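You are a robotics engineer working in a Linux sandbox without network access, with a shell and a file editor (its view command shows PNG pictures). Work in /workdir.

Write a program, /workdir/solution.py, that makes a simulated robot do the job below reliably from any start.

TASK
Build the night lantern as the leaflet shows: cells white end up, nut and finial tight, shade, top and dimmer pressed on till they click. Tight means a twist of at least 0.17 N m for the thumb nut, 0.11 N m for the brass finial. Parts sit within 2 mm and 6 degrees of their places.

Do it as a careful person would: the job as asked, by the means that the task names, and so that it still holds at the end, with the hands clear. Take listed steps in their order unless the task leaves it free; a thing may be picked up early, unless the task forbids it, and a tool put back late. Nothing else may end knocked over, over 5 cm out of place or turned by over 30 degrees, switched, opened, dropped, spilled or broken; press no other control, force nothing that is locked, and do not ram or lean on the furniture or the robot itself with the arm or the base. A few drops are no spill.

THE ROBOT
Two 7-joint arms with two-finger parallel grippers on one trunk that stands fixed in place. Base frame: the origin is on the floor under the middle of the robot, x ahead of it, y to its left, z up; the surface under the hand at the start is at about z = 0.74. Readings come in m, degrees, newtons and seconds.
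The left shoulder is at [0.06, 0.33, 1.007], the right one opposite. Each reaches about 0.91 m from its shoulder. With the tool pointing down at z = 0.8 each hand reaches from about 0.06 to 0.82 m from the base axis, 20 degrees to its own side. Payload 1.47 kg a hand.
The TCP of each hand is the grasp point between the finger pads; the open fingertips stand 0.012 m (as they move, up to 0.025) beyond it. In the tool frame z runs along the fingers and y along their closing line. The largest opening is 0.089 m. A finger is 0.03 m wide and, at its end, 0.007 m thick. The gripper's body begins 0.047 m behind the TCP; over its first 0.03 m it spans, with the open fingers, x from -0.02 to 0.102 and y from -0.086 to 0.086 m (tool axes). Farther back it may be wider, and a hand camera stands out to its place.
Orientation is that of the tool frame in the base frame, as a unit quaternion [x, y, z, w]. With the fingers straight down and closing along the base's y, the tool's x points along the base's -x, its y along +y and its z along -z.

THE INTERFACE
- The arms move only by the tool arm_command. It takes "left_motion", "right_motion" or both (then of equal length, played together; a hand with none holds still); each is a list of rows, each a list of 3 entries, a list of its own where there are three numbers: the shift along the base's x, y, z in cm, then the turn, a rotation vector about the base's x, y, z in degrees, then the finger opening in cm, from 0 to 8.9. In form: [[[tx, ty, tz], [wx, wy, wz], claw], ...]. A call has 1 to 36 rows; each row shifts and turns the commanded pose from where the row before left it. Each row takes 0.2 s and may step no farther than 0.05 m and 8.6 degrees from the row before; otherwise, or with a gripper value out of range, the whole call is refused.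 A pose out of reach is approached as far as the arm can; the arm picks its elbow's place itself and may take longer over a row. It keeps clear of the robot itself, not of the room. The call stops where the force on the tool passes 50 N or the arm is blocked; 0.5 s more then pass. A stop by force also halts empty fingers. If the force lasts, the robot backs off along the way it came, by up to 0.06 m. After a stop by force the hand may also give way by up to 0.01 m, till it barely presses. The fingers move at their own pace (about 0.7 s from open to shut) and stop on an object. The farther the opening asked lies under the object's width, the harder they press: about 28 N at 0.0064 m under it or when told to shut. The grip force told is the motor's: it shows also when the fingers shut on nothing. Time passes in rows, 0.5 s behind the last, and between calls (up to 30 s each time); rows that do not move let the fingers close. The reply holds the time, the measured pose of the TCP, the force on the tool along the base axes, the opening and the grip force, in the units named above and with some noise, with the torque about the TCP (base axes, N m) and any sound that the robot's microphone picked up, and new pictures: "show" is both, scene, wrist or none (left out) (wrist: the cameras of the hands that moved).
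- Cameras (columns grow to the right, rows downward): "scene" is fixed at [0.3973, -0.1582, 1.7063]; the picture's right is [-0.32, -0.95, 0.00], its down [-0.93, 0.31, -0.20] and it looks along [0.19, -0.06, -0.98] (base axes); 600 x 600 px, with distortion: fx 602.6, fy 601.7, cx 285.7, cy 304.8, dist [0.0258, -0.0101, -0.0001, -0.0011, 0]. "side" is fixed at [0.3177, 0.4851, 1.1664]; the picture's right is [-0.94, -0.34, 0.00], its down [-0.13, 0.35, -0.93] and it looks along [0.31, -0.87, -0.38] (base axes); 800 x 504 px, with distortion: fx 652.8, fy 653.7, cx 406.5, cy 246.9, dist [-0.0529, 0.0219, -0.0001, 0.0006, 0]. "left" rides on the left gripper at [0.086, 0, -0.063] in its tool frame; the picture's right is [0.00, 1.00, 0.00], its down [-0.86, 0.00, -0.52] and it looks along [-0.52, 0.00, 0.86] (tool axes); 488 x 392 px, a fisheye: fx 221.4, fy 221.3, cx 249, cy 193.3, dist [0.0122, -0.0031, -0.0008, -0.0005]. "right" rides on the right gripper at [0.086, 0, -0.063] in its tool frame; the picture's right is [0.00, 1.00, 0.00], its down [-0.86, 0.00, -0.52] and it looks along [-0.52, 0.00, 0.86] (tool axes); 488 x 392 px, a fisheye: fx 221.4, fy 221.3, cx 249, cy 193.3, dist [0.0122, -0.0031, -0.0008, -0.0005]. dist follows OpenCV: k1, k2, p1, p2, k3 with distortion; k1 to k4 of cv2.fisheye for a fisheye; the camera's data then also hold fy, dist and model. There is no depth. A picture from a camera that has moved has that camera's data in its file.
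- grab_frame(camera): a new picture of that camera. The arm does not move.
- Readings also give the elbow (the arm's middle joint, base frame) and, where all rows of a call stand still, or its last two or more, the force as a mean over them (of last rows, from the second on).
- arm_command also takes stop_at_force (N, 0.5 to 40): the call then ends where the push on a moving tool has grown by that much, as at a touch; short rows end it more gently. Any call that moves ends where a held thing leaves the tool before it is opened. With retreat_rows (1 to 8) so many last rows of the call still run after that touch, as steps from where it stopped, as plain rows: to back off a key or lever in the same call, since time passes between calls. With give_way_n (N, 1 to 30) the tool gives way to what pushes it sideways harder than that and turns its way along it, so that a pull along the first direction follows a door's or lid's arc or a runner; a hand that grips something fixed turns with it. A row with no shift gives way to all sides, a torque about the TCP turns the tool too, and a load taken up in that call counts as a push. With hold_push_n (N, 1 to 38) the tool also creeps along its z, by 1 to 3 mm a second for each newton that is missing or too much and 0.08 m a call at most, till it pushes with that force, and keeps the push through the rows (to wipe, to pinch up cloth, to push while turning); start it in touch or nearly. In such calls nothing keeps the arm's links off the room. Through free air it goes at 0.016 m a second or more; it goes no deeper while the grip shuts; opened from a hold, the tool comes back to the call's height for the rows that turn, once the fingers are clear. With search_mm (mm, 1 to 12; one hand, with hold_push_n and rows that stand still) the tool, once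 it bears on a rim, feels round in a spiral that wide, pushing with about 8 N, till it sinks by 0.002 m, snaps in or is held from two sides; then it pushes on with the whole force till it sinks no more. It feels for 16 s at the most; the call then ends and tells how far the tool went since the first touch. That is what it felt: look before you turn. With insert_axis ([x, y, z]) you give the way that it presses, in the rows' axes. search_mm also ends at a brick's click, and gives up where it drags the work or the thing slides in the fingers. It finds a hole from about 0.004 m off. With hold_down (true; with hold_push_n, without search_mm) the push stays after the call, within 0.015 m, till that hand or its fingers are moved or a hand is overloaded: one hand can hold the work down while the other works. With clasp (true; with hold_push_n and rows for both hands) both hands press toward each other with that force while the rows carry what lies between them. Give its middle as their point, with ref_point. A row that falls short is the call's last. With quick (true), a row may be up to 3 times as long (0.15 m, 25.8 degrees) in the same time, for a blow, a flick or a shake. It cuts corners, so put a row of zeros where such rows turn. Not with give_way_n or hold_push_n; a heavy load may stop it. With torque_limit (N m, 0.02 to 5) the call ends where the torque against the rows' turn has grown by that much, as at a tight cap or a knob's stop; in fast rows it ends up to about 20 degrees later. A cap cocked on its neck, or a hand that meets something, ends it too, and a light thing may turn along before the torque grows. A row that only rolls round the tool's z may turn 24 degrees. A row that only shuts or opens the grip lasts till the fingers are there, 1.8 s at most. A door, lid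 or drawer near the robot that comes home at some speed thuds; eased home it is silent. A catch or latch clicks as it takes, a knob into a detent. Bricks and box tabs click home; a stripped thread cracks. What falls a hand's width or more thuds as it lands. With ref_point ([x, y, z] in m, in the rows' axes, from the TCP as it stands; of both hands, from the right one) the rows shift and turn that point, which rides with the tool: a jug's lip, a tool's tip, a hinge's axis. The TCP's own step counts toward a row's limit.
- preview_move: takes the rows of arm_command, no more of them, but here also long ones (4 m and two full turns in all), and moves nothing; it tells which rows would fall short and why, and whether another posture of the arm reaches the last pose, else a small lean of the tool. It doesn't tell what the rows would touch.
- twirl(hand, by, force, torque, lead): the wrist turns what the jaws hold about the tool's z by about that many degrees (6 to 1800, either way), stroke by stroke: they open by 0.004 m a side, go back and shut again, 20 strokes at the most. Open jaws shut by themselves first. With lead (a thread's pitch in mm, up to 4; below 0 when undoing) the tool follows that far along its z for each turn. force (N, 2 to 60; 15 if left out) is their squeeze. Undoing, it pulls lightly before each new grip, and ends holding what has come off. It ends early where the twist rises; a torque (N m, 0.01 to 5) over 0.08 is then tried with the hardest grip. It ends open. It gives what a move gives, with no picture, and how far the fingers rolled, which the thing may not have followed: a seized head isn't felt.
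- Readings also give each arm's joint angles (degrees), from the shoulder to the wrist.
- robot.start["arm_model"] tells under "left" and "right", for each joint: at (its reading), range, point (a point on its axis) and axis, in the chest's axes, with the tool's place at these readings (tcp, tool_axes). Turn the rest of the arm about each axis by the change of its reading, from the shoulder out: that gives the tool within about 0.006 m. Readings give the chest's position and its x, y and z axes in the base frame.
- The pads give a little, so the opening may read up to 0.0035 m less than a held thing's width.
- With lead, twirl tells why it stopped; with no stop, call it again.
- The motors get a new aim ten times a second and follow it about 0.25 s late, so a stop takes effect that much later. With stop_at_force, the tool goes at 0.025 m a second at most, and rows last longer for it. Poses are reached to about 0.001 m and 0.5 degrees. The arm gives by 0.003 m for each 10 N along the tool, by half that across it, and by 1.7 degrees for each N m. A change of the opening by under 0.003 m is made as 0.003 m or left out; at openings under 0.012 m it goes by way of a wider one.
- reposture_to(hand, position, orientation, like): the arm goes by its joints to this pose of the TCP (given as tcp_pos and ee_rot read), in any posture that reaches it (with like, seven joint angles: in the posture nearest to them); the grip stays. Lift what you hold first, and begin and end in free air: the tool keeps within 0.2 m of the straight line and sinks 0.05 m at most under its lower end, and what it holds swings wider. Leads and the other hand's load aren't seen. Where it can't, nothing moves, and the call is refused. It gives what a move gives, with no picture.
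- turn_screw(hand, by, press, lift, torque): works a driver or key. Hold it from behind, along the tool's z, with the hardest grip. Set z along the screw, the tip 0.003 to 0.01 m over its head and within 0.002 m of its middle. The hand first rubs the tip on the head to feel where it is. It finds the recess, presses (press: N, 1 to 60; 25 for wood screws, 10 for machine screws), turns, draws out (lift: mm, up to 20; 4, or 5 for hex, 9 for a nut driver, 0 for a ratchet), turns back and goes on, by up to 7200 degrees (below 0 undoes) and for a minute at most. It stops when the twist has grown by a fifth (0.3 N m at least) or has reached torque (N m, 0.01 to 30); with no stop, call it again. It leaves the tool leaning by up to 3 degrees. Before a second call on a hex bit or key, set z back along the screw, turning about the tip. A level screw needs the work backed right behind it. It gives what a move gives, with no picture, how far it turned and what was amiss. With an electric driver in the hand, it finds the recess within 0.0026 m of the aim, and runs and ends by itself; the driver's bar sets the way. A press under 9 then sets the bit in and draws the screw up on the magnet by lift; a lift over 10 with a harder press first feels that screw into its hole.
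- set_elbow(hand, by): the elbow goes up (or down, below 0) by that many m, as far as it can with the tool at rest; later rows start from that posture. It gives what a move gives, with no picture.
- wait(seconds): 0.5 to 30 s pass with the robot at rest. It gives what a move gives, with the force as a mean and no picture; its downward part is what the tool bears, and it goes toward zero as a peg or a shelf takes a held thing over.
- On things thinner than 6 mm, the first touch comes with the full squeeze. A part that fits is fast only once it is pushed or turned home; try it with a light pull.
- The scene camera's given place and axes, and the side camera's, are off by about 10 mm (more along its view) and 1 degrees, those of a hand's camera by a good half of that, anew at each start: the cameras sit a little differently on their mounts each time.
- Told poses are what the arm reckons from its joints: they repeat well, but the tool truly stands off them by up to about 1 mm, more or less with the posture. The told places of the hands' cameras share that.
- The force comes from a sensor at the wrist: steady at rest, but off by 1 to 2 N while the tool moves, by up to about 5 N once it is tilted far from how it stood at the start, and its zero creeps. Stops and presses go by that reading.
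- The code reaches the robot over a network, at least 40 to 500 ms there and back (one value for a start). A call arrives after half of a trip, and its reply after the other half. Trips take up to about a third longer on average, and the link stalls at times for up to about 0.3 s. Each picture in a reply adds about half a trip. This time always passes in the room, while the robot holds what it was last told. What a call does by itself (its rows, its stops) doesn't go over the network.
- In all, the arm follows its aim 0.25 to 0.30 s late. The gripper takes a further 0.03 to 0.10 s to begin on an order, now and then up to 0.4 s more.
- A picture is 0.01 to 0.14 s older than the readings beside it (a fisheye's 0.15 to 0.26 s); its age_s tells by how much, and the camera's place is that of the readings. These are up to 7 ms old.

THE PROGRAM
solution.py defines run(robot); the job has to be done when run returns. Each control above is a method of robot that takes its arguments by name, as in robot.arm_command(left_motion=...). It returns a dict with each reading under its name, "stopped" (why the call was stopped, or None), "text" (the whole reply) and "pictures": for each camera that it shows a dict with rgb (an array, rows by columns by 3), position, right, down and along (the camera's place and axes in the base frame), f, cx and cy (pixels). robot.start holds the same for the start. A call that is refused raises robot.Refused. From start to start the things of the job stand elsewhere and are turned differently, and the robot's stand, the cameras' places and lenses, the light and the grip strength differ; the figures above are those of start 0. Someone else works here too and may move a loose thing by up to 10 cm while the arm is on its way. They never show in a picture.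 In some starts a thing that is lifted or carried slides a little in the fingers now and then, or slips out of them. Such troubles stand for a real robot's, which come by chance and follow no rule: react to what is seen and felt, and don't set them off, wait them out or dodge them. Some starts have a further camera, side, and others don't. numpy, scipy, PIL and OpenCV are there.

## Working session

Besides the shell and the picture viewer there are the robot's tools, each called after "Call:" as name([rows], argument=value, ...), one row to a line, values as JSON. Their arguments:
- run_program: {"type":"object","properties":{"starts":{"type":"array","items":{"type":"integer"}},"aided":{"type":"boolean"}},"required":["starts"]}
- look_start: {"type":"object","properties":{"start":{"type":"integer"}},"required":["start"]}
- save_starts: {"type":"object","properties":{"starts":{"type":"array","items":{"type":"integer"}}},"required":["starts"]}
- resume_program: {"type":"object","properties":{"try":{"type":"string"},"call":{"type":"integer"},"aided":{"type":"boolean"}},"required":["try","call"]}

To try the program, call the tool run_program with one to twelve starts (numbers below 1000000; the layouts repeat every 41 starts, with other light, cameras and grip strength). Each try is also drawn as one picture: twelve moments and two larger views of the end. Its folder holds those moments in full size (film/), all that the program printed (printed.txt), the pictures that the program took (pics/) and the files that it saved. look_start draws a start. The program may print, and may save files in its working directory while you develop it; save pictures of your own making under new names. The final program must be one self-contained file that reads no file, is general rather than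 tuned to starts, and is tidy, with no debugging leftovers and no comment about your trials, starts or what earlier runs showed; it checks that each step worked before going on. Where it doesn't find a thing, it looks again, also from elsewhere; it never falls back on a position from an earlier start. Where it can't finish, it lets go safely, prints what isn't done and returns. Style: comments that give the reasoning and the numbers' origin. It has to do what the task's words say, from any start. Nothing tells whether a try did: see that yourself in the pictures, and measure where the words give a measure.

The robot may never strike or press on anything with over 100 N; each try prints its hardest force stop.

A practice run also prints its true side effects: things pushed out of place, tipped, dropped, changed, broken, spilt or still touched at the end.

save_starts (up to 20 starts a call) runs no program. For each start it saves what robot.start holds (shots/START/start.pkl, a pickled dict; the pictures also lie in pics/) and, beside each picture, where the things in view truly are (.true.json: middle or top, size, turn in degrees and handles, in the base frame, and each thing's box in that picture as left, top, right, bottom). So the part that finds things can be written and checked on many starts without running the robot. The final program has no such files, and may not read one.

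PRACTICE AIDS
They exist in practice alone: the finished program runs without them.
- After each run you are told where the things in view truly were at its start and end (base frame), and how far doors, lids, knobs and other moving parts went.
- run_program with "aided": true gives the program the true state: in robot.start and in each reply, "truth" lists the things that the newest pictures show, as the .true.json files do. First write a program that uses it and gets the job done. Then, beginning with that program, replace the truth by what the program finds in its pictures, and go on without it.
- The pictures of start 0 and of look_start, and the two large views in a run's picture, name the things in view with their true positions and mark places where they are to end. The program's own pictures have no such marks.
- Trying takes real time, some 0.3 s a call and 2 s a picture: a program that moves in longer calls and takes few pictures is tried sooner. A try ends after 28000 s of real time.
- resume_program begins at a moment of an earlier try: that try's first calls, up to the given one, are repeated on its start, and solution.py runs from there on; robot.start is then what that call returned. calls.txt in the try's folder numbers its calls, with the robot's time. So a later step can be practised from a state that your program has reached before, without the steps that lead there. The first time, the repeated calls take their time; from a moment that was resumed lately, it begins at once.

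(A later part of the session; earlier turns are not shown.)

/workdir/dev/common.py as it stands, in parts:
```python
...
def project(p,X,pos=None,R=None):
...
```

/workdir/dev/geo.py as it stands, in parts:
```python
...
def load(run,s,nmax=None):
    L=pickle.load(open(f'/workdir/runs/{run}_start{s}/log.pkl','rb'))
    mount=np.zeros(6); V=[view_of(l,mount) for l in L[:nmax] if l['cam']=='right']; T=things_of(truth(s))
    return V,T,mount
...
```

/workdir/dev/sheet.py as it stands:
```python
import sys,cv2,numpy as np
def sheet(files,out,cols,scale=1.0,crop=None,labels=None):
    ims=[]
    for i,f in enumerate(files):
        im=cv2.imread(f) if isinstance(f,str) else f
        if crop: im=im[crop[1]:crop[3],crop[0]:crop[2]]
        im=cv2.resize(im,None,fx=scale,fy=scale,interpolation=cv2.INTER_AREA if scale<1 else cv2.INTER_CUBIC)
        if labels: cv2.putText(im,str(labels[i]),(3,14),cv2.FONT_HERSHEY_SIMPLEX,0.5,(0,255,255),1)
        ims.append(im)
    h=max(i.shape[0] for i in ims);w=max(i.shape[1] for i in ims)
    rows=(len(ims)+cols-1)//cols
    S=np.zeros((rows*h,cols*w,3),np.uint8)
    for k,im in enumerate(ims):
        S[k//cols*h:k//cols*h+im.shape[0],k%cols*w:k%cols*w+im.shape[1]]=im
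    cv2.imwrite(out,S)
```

Call:
run_program(starts=[514785,526981,508249,437939,953046,147804])

```text
start 514785: the program ran to its end; ended at 918 s after 500 calls; force stops 0; side effects: none; picture: runs/042_start514785/film.png
truly, at the start (base frame, m): lantern foot middle [0.654, -0.148, 0.783], turned -21.0 degrees; green cell middle [0.564, 0.117, 0.765], turned 169.0 degrees; green cell middle [0.478, -0.166, 0.765], turned 97.0 degrees; green cell middle [0.614, -0.258, 0.765], turned -56.0 degrees; battery barrel middle [0.463, -0.081, 0.766], turned 166.0 degrees; brass collar middle [0.728, 0.092, 0.746], turned 27.0 degrees; light plate middle [0.823, -0.057, 0.747], turned -171.0 degrees; amber filter middle [0.793, -0.25, 0.757], turned -59.0 degrees; thumb nut middle [0.536, -0.133, 0.748], turned -94.0 degrees; lantern shade middle [0.725, -0.407, 0.766], turned -24.0 degrees; lantern top middle [0.62, -0.417, 0.753], turned -103.0 degrees; brass finial middle [0.586, -0.299, 0.754], turned -111.0 degrees; dimmer cap middle [0.528, -0.265, 0.747], turned -41.0 degrees; anchor winch middle [0.575, 0.165, 0.747], turned -90.0 degrees; deck crane middle [0.575, 0.25, 0.755], turned -90.0 degrees; foremast middle [0.675, 0.165, 0.771], turned -90.0 degrees
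truly, at the end (base frame, m): lantern foot middle [0.654, -0.147, 0.783], turned -24.0 degrees; green cell middle [0.661, -0.156, 0.781], turned -23.0 degrees; green cell middle [0.658, -0.135, 0.781], turned -45.0 degrees; green cell middle [0.642, -0.148, 0.781], turned 55.0 degrees; battery barrel middle [0.654, -0.146, 0.782], turned 162.0 degrees; brass collar middle [0.654, -0.146, 0.762], turned 26.0 degrees; light plate middle [0.655, -0.147, 0.815], turned -145.0 degrees; amber filter middle [0.654, -0.147, 0.834], turned -49.0 degrees; thumb nut middle [0.654, -0.147, 0.825], turned -152.0 degrees; lantern shade middle [0.655, -0.147, 0.843], turned -24.0 degrees; lantern top middle [0.655, -0.147, 0.876], turned -102.0 degrees; brass finial middle [0.655, -0.147, 0.895], turned -96.0 degrees; dimmer cap middle [0.637, -0.186, 0.764], turned -107.0 degrees; crane tower middle [0.575, 0.33, 0.755], turned -90.0 degrees; model hull middle [0.665, 0.406, 0.802], turned -90.0 degrees; deck crane middle [0.575, 0.25, 0.755], turned -90.0 degrees
The lantern is built.

start 526981: the program ran to its end; ended at 1171 s after 628 calls; force stops 0; side effects: none; picture: runs/042_start526981/film.png
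truly, at the start (base frame, m): lantern foot middle [0.459, -0.156, 0.783], turned 171.0 degrees; green cell middle [0.572, -0.016, 0.765], turned 110.0 degrees; green cell middle [0.612, -0.049, 0.765], turned 122.0 degrees; green cell middle [0.668, -0.213, 0.765], turned -9.0 degrees; battery barrel middle [0.751, -0.202, 0.766], turned 1.0 degrees; brass collar middle [0.813, 0.012, 0.746], turned 100.0 degrees; light plate middle [0.832, -0.21, 0.747], turned -51.0 degrees; amber filter middle [0.501, -0.317, 0.757], turned -116.0 degrees; thumb nut middle [0.596, -0.22, 0.748], turned 43.0 degrees; lantern shade middle [0.653, -0.294, 0.766], turned -138.0 degrees; lantern top middle [0.701, -0.466, 0.753], turned -16.0 degrees; brass finial middle [0.428, -0.298, 0.754], turned -84.0 degrees; dimmer cap middle [0.638, -0.408, 0.747], turned -74.0 degrees; anchor winch middle [0.575, 0.115, 0.747], turned -90.0 degrees
truly, at the end (base frame, m): lantern foot middle [0.414, -0.118, 0.783], turned 165.0 degrees; green cell middle [0.411, -0.13, 0.781], turned 149.0 degrees; green cell middle [0.406, -0.109, 0.781], turned -132.0 degrees; green cell middle [0.426, -0.114, 0.781], turned 113.0 degrees; battery barrel middle [0.414, -0.118, 0.782], turned -7.0 degrees; brass collar middle [0.414, -0.118, 0.762], turned 94.0 degrees; light plate middle [0.414, -0.118, 0.815], turned -63.0 degrees; amber filter middle [0.414, -0.117, 0.834], turned -116.0 degrees; thumb nut middle [0.414, -0.118, 0.825], turned -2.0 degrees; lantern shade middle [0.414, -0.118, 0.843], turned -139.0 degrees; lantern top middle [0.414, -0.118, 0.876], turned -17.0 degrees; brass finial middle [0.414, -0.118, 0.895], turned -70.0 degrees; dimmer cap middle [0.425, -0.076, 0.764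], turned -176.0 degrees; crane tower middle [0.575, 0.28, 0.755], turned -90.0 degrees; model hull middle [0.665, 0.356, 0.802], turned -90.0 degrees; deck crane middle [0.575, 0.2, 0.755], turned -90.0 degrees
cell: the foot is not where it was
cell: the cell slipped out of the fingers
cell: the cell slipped out of the fingers
The lantern is built.

start 508249: the program ran to its end; ended at 737 s after 417 calls; force stops 0; side effects: none; picture: runs/042_start508249/film.png
truly, at the start (base frame, m): lantern foot middle [0.611, -0.148, 0.783], turned 99.0 degrees; green cell middle [0.655, -0.038, 0.765], turned 166.0 degrees; green cell middle [0.498, -0.003, 0.765], turned 125.0 degrees; green cell middle [0.509, -0.153, 0.765], turned -121.0 degrees; battery barrel middle [0.476, -0.091, 0.766], turned -81.0 degrees; brass collar middle [0.665, 0.079, 0.746], turned 87.0 degrees; light plate middle [0.57, -0.006, 0.747], turned 130.0 degrees; amber filter middle [0.629, -0.342, 0.757], turned -40.0 degrees; thumb nut middle [0.709, -0.187, 0.748], turned -164.0 degrees; lantern shade middle [0.473, -0.323, 0.766], turned -78.0 degrees; lantern top middle [0.625, -0.266, 0.753], turned -62.0 degrees; brass finial middle [0.449, -0.206, 0.754], turned 141.0 degrees; dimmer cap middle [0.575, -0.427, 0.747], turned 87.0 degrees; anchor winch middle [0.475, 0.165, 0.747], turned -90.0 degrees; foremast middle [0.575, 0.165, 0.771], turned -90.0 degrees; deck crane middle [0.475, 0.25, 0.755], turned -90.0 degrees
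truly, at the end (base frame, m): lantern foot middle [0.611, -0.146, 0.783], turned 97.0 degrees; green cell middle [0.616, -0.134, 0.781], turned -81.0 degrees; green cell middle [0.619, -0.155, 0.781], turned -168.0 degrees; green cell middle [0.599, -0.147, 0.781], turned -144.0 degrees; battery barrel middle [0.611, -0.145, 0.782], turned -82.0 degrees; brass collar middle [0.611, -0.145, 0.762], turned 86.0 degrees; light plate middle [0.611, -0.146, 0.815], turned 127.0 degrees; amber filter middle [0.612, -0.145, 0.834], turned 0.0 degrees; thumb nut middle [0.611, -0.146, 0.825], turned -141.0 degrees; lantern shade middle [0.611, -0.146, 0.843], turned -79.0 degrees; lantern top middle [0.611, -0.146, 0.876], turned -62.0 degrees; brass finial middle [0.611, -0.146, 0.895], turned 21.0 degrees; dimmer cap middle [0.654, -0.14, 0.764], turned -86.0 degrees; model hull middle [0.565, 0.406, 0.802], turned -90.0 degrees; crane tower middle [0.475, 0.33, 0.755], turned -90.0 degrees; deck crane middle [0.475, 0.25, 0.755], turned -90.0 degrees
The lantern is built.

start 437939: the program ran to its end; ended at 680 s after 411 calls; force stops 0; side effects: none; picture: runs/042_start437939/film.png
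truly, at the start (base frame, m): lantern foot middle [0.577, -0.164, 0.783], turned -92.0 degrees; green cell middle [0.351, -0.098, 0.765], turned -108.0 degrees; green cell middle [0.47, -0.14, 0.765], turned -76.0 degrees; green cell middle [0.369, -0.149, 0.765], turned 63.0 degrees; battery barrel middle [0.482, 0.06, 0.766], turned -161.0 degrees; brass collar middle [0.428, -0.081, 0.746], turned -1.0 degrees; light plate middle [0.712, -0.163, 0.747], turned 90.0 degrees; amber filter middle [0.418, -0.21, 0.757], turned -86.0 degrees; thumb nut middle [0.384, -0.274, 0.748], turned 91.0 degrees; lantern shade middle [0.619, -0.418, 0.766], turned -28.0 degrees; lantern top middle [0.524, -0.311, 0.753], turned 9.0 degrees; brass finial middle [0.637, -0.258, 0.754], turned 49.0 degrees; dimmer cap middle [0.56, 0.036, 0.747], turned -163.0 degrees; anchor winch middle [0.475, 0.165, 0.747], turned -90.0 degrees; foremast middle [0.575, 0.165, 0.771], turned -90.0 degrees; deck crane middle [0.475, 0.25, 0.755], turned -90.0 degrees
truly, at the end (base frame, m): lantern foot middle [0.575, -0.165, 0.783], turned -99.0 degrees; green cell middle [0.571, -0.153, 0.781], turned 4.0 degrees; green cell middle [0.568, -0.174, 0.781], turned 34.0 degrees; green cell middle [0.587, -0.166, 0.781], turned -156.0 degrees; battery barrel middle [0.576, -0.165, 0.782], turned -170.0 degrees; brass collar middle [0.575, -0.164, 0.762], turned -10.0 degrees; light plate middle [0.576, -0.165, 0.815], turned 79.0 degrees; amber filter middle [0.575, -0.165, 0.834], turned -87.0 degrees; thumb nut middle [0.575, -0.165, 0.825], turned 33.0 degrees; lantern shade middle [0.576, -0.165, 0.843], turned -28.0 degrees; lantern top middle [0.576, -0.165, 0.876], turned 9.0 degrees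; brass finial middle [0.576, -0.165, 0.895], turned 49.0 degrees; dimmer cap middle [0.533, -0.158, 0.764], turned 128.0 degrees; model hull middle [0.565, 0.406, 0.802], turned -90.0 degrees; crane tower middle [0.475, 0.33, 0.755], turned -90.0 degrees; deck crane middle [0.475, 0.25, 0.755], turned -90.0 degrees
The lantern is built.

start 953046: the program ran to its end; ended at 805 s after 450 calls; force stops 0; side effects: none; picture: runs/042_start953046/film.png
truly, at the start (base frame, m): lantern foot middle [0.568, -0.217, 0.783], turned -13.0 degrees; green cell middle [0.57, 0.076, 0.765], turned -38.0 degrees; green cell middle [0.455, -0.087, 0.765], turned -30.0 degrees; green cell middle [0.452, -0.255, 0.765], turned 130.0 degrees; battery barrel middle [0.686, 0.003, 0.766], turned 4.0 degrees; brass collar middle [0.734, 0.125, 0.746], turned -38.0 degrees; light plate middle [0.739, -0.099, 0.747], turned -78.0 degrees; amber filter middle [0.545, -0.048, 0.757], turned 87.0 degrees; thumb nut middle [0.669, -0.253, 0.748], turned -108.0 degrees; lantern shade middle [0.583, -0.362, 0.766], turned 101.0 degrees; lantern top middle [0.737, -0.388, 0.753], turned -148.0 degrees; brass finial middle [0.422, -0.168, 0.754], turned -33.0 degrees; dimmer cap middle [0.747, -0.232, 0.747], turned -27.0 degrees; anchor winch middle [0.525, 0.165, 0.747], turned -90.0 degrees; foremast middle [0.625, 0.165, 0.771], turned -90.0 degrees; deck crane middle [0.525, 0.25, 0.755], turned -90.0 degrees
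truly, at the end (base frame, m): lantern foot middle [0.568, -0.216, 0.783], turned -15.0 degrees; green cell middle [0.577, -0.224, 0.781], turned 113.0 degrees; green cell middle [0.557, -0.219, 0.781], turned 90.0 degrees; green cell middle [0.571, -0.204, 0.781], turned -5.0 degrees; battery barrel middle [0.568, -0.216, 0.782], turned 0.0 degrees; brass collar middle [0.569, -0.215, 0.762], turned -25.0 degrees; light plate middle [0.569, -0.216, 0.815], turned -85.0 degrees; amber filter middle [0.569, -0.216, 0.834], turned 87.0 degrees; thumb nut middle [0.568, -0.216, 0.825], turned -169.0 degrees; lantern shade middle [0.569, -0.216, 0.843], turned 100.0 degrees; lantern top middle [0.569, -0.216, 0.876], turned -148.0 degrees; brass finial middle [0.569, -0.216, 0.895], turned 87.0 degrees; dimmer cap middle [0.557, -0.258, 0.764], turned -84.0 degrees; crane tower middle [0.525, 0.33, 0.755], turned -90.0 degrees; model hull middle [0.615, 0.406, 0.802], turned -90.0 degrees; deck crane middle [0.525, 0.25, 0.755], turned -90.0 degrees
The lantern is built.

start 147804: the program ran to its end; ended at 753 s after 428 calls; force stops 0; side effects: none; picture: runs/042_start147804/film.png
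truly, at the start (base frame, m): lantern foot middle [0.416, -0.222, 0.783], turned -131.0 degrees; green cell middle [0.729, -0.117, 0.765], turned 145.0 degrees; green cell middle [0.535, -0.205, 0.765], turned 108.0 degrees; green cell middle [0.551, -0.378, 0.765], turned -85.0 degrees; battery barrel middle [0.735, -0.288, 0.766], turned -57.0 degrees; brass collar middle [0.592, 0.053, 0.746], turned 75.0 degrees; light plate middle [0.618, -0.213, 0.747], turned -173.0 degrees; amber filter middle [0.512, -0.065, 0.757], turned -28.0 degrees; thumb nut middle [0.575, -0.307, 0.748], turned -155.0 degrees; lantern shade middle [0.63, -0.452, 0.766], turned -53.0 degrees; lantern top middle [0.65, -0.35, 0.753], turned -161.0 degrees; brass finial middle [0.41, -0.427, 0.754], turned -44.0 degrees; dimmer cap middle [0.528, -0.29, 0.747], turned -43.0 degrees; anchor winch middle [0.475, 0.115, 0.747], turned -90.0 degrees; foremast middle [0.575, 0.115, 0.771], turned -90.0 degrees; deck crane middle [0.475, 0.2, 0.755], turned -90.0 degrees
truly, at the end (base frame, m): lantern foot middle [0.411, -0.221, 0.783], turned -132.0 degrees; green cell middle [0.4, -0.225, 0.781], turned -93.0 degrees; green cell middle [0.42, -0.229, 0.781], turned -143.0 degrees; green cell middle [0.414, -0.209, 0.781], turned 37.0 degrees; battery barrel middle [0.411, -0.221, 0.782], turned -58.0 degrees; brass collar middle [0.411, -0.221, 0.762], turned 115.0 degrees; light plate middle [0.412, -0.222, 0.815], turned -177.0 degrees; amber filter middle [0.412, -0.221, 0.834], turned -29.0 degrees; thumb nut middle [0.411, -0.221, 0.825], turned 162.0 degrees; lantern shade middle [0.412, -0.222, 0.843], turned -53.0 degrees; lantern top middle [0.412, -0.222, 0.876], turned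 -161.0 degrees; brass finial middle [0.412, -0.222, 0.895], turned 61.0 degrees; dimmer cap middle [0.379, -0.192, 0.764], turned 20.0 degrees; model hull middle [0.565, 0.356, 0.802], turned -90.0 degrees; crane tower middle [0.475, 0.28, 0.755], turned -90.0 degrees; deck crane middle [0.475, 0.2, 0.755], turned -90.0 degrees
dimmer: it has slid in the fingers
The lantern is built.
```

```bash
cd /workdir; export OMP_NUM_THREADS=1; cat > /tmp/t40.py <<'EOF'
import glob,json,re,cv2,numpy as np,sys
sys.path.insert(0,'/workdir/dev')
from common import project
feet={432891:(0.612,-0.147),399234:(0.428,-0.187),544690:(0.572,-0.164),649372:(0.665,-0.298),96905:(0.519,-0.282),681915:(0.519,-0.309),
514785:(0.654,-0.147),526981:(0.414,-0.118),508249:(0.611,-0.147),437939:(0.576,-0.165),953046:(0.568,-0.216),147804:(0.413,-0.221)}
tiles=[]
for s,f in feet.items():
    d=glob.glob(f'runs/04[12]_start{s}')[0]; js=sorted(glob.glob(d+'/pics/*_right.json'),key=lambda p:int(re.findall(r'(\d+)_right',p)[0]))
    hits=[]
    for j in js:
        p=json.load(open(j)); pos=np.array(p['position'])
        if np.hypot(*(pos[:2]-f))<0.008 and abs(pos[2]-0.74-0.068-0.115)<0.03: hits.append((j,p))
    # the look for the collar: the last one at this height before the plate goes on
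    j,p=min(hits,key=lambda h:abs(h[1]['position'][2]-0.923))
    p={k:(np.array(v) if isinstance(v,list) else v) for k,v in p.items()}
    u,v=project(p,np.array([*f,0.8])).astype(int); im=cv2.imread(j.replace('.json','.png'))
    im=cv2.copyMakeBorder(im,90,90,90,90,cv2.BORDER_CONSTANT)[v+10:v+170,u+10:u+170]
    im=cv2.resize(np.uint8(255*(im/255.)**0.6),(300,300),interpolation=cv2.INTER_CUBIC); cv2.putText(im,f'{s} {j.split("/")[-1][:3]}',(4,18),0,0.6,(0,255,255),2); tiles.append(im)
cv2.imwrite('view/cells_last12.png',np.vstack([np.hstack(tiles[i:i+4]) for i in (0,4,8)]))
EOF
python3 /tmp/t40.py; cmp solution.py /tmp/sol_041.py && cmp solution.py runs/042_start147804/solution.py && echo same
```

```text
same
```

View /workdir/view/cells_last12.png

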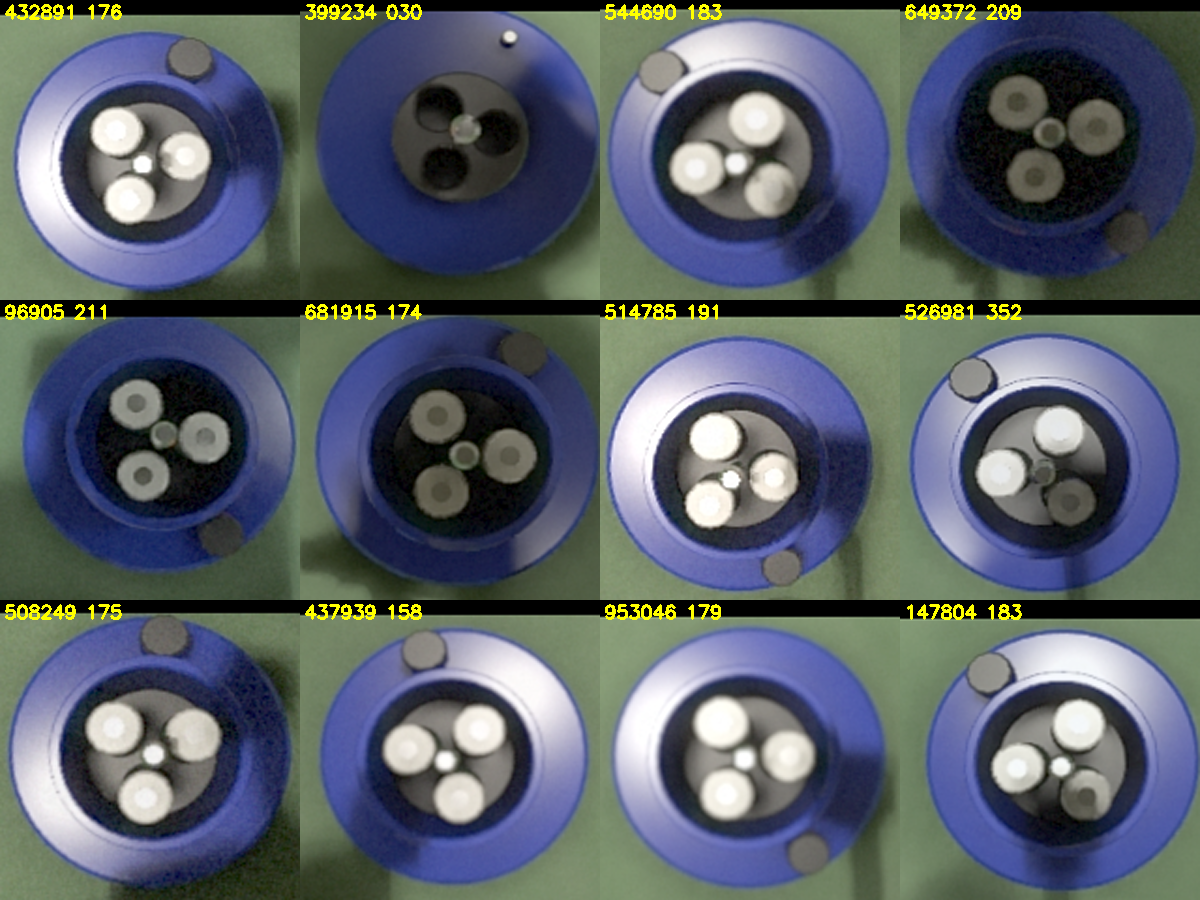

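View /workdir/runs/042_start526981/film.png

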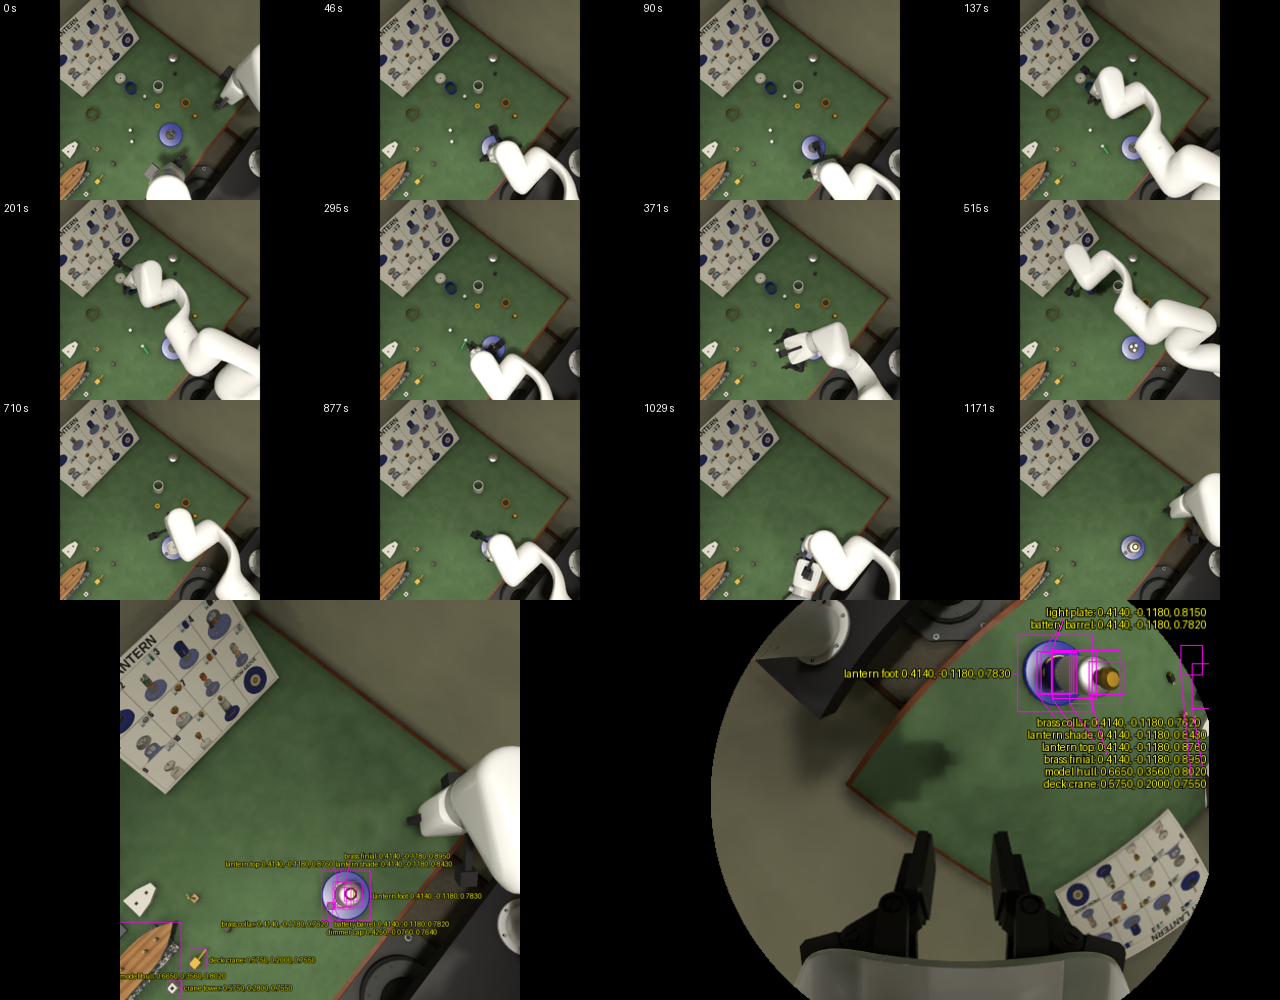

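```bash
cd /workdir; cat > /tmp/t41.py <<'EOF'
import glob,json,re,cv2,numpy as np,sys
sys.path.insert(0,'/workdir/dev')
from common import project
tiles=[]
for s,f,lo in ((399234,(0.428,-0.187),140),(526981,(0.414,-0.118),290)):
    d=glob.glob(f'runs/04[12]_start{s}')[0]; js=sorted(glob.glob(d+'/pics/*_right.json'),key=lambda p:int(re.findall(r'(\d+)_right',p)[0])); n=0
    for j in js:
        p=json.load(open(j)); pos=np.array(p['position'])
        if int(re.findall(r'(\d+)_right',j)[0])>lo and np.hypot(*(pos[:2]-f))<0.05 and n<4:
            p={k:(np.array(v) if isinstance(v,list) else v) for k,v in p.items()}
            u,v=project(p,np.array([*f,0.8])).astype(int); im=cv2.imread(j.replace('.json','.png'))
            im=cv2.copyMakeBorder(im,90,90,90,90,cv2.BORDER_CONSTANT)[v+10:v+170,u+10:u+170]
            im=cv2.resize(np.uint8(255*(im/255.)**0.6),(300,300),interpolation=cv2.INTER_CUBIC); cv2.putText(im,f'{s} {j.split("/")[-1][:3]}',(4,18),0,0.6,(0,255,255),2); tiles.append(im); n+=1
cv2.imwrite('view/cells_two.png',np.vstack([np.hstack(tiles[i:i+4]) for i in (0,4)]))
EOF
python3 /tmp/t41.py; grep -nE "open\(|pickle|note\(|truth|import " solution.py
```

```text
14:from contextlib import suppress
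15:from functools import cached_property, lru_cache
16:from itertools import islice, product
17:from typing import NamedTuple
19:import numpy as np
20:import cv2
21:from scipy.ndimage import binary_dilation
22:from scipy.optimize import linear_sum_assignment
23:from scipy.spatial import KDTree
24:from scipy.spatial.transform import Rotation
```

View /workdir/view/cells_two.png

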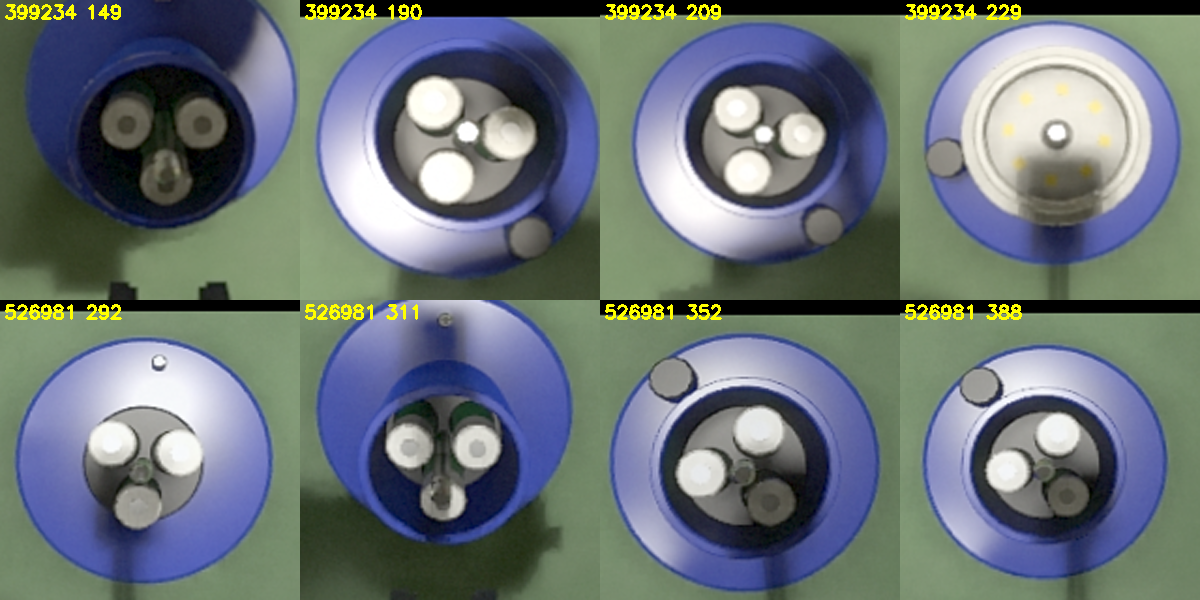

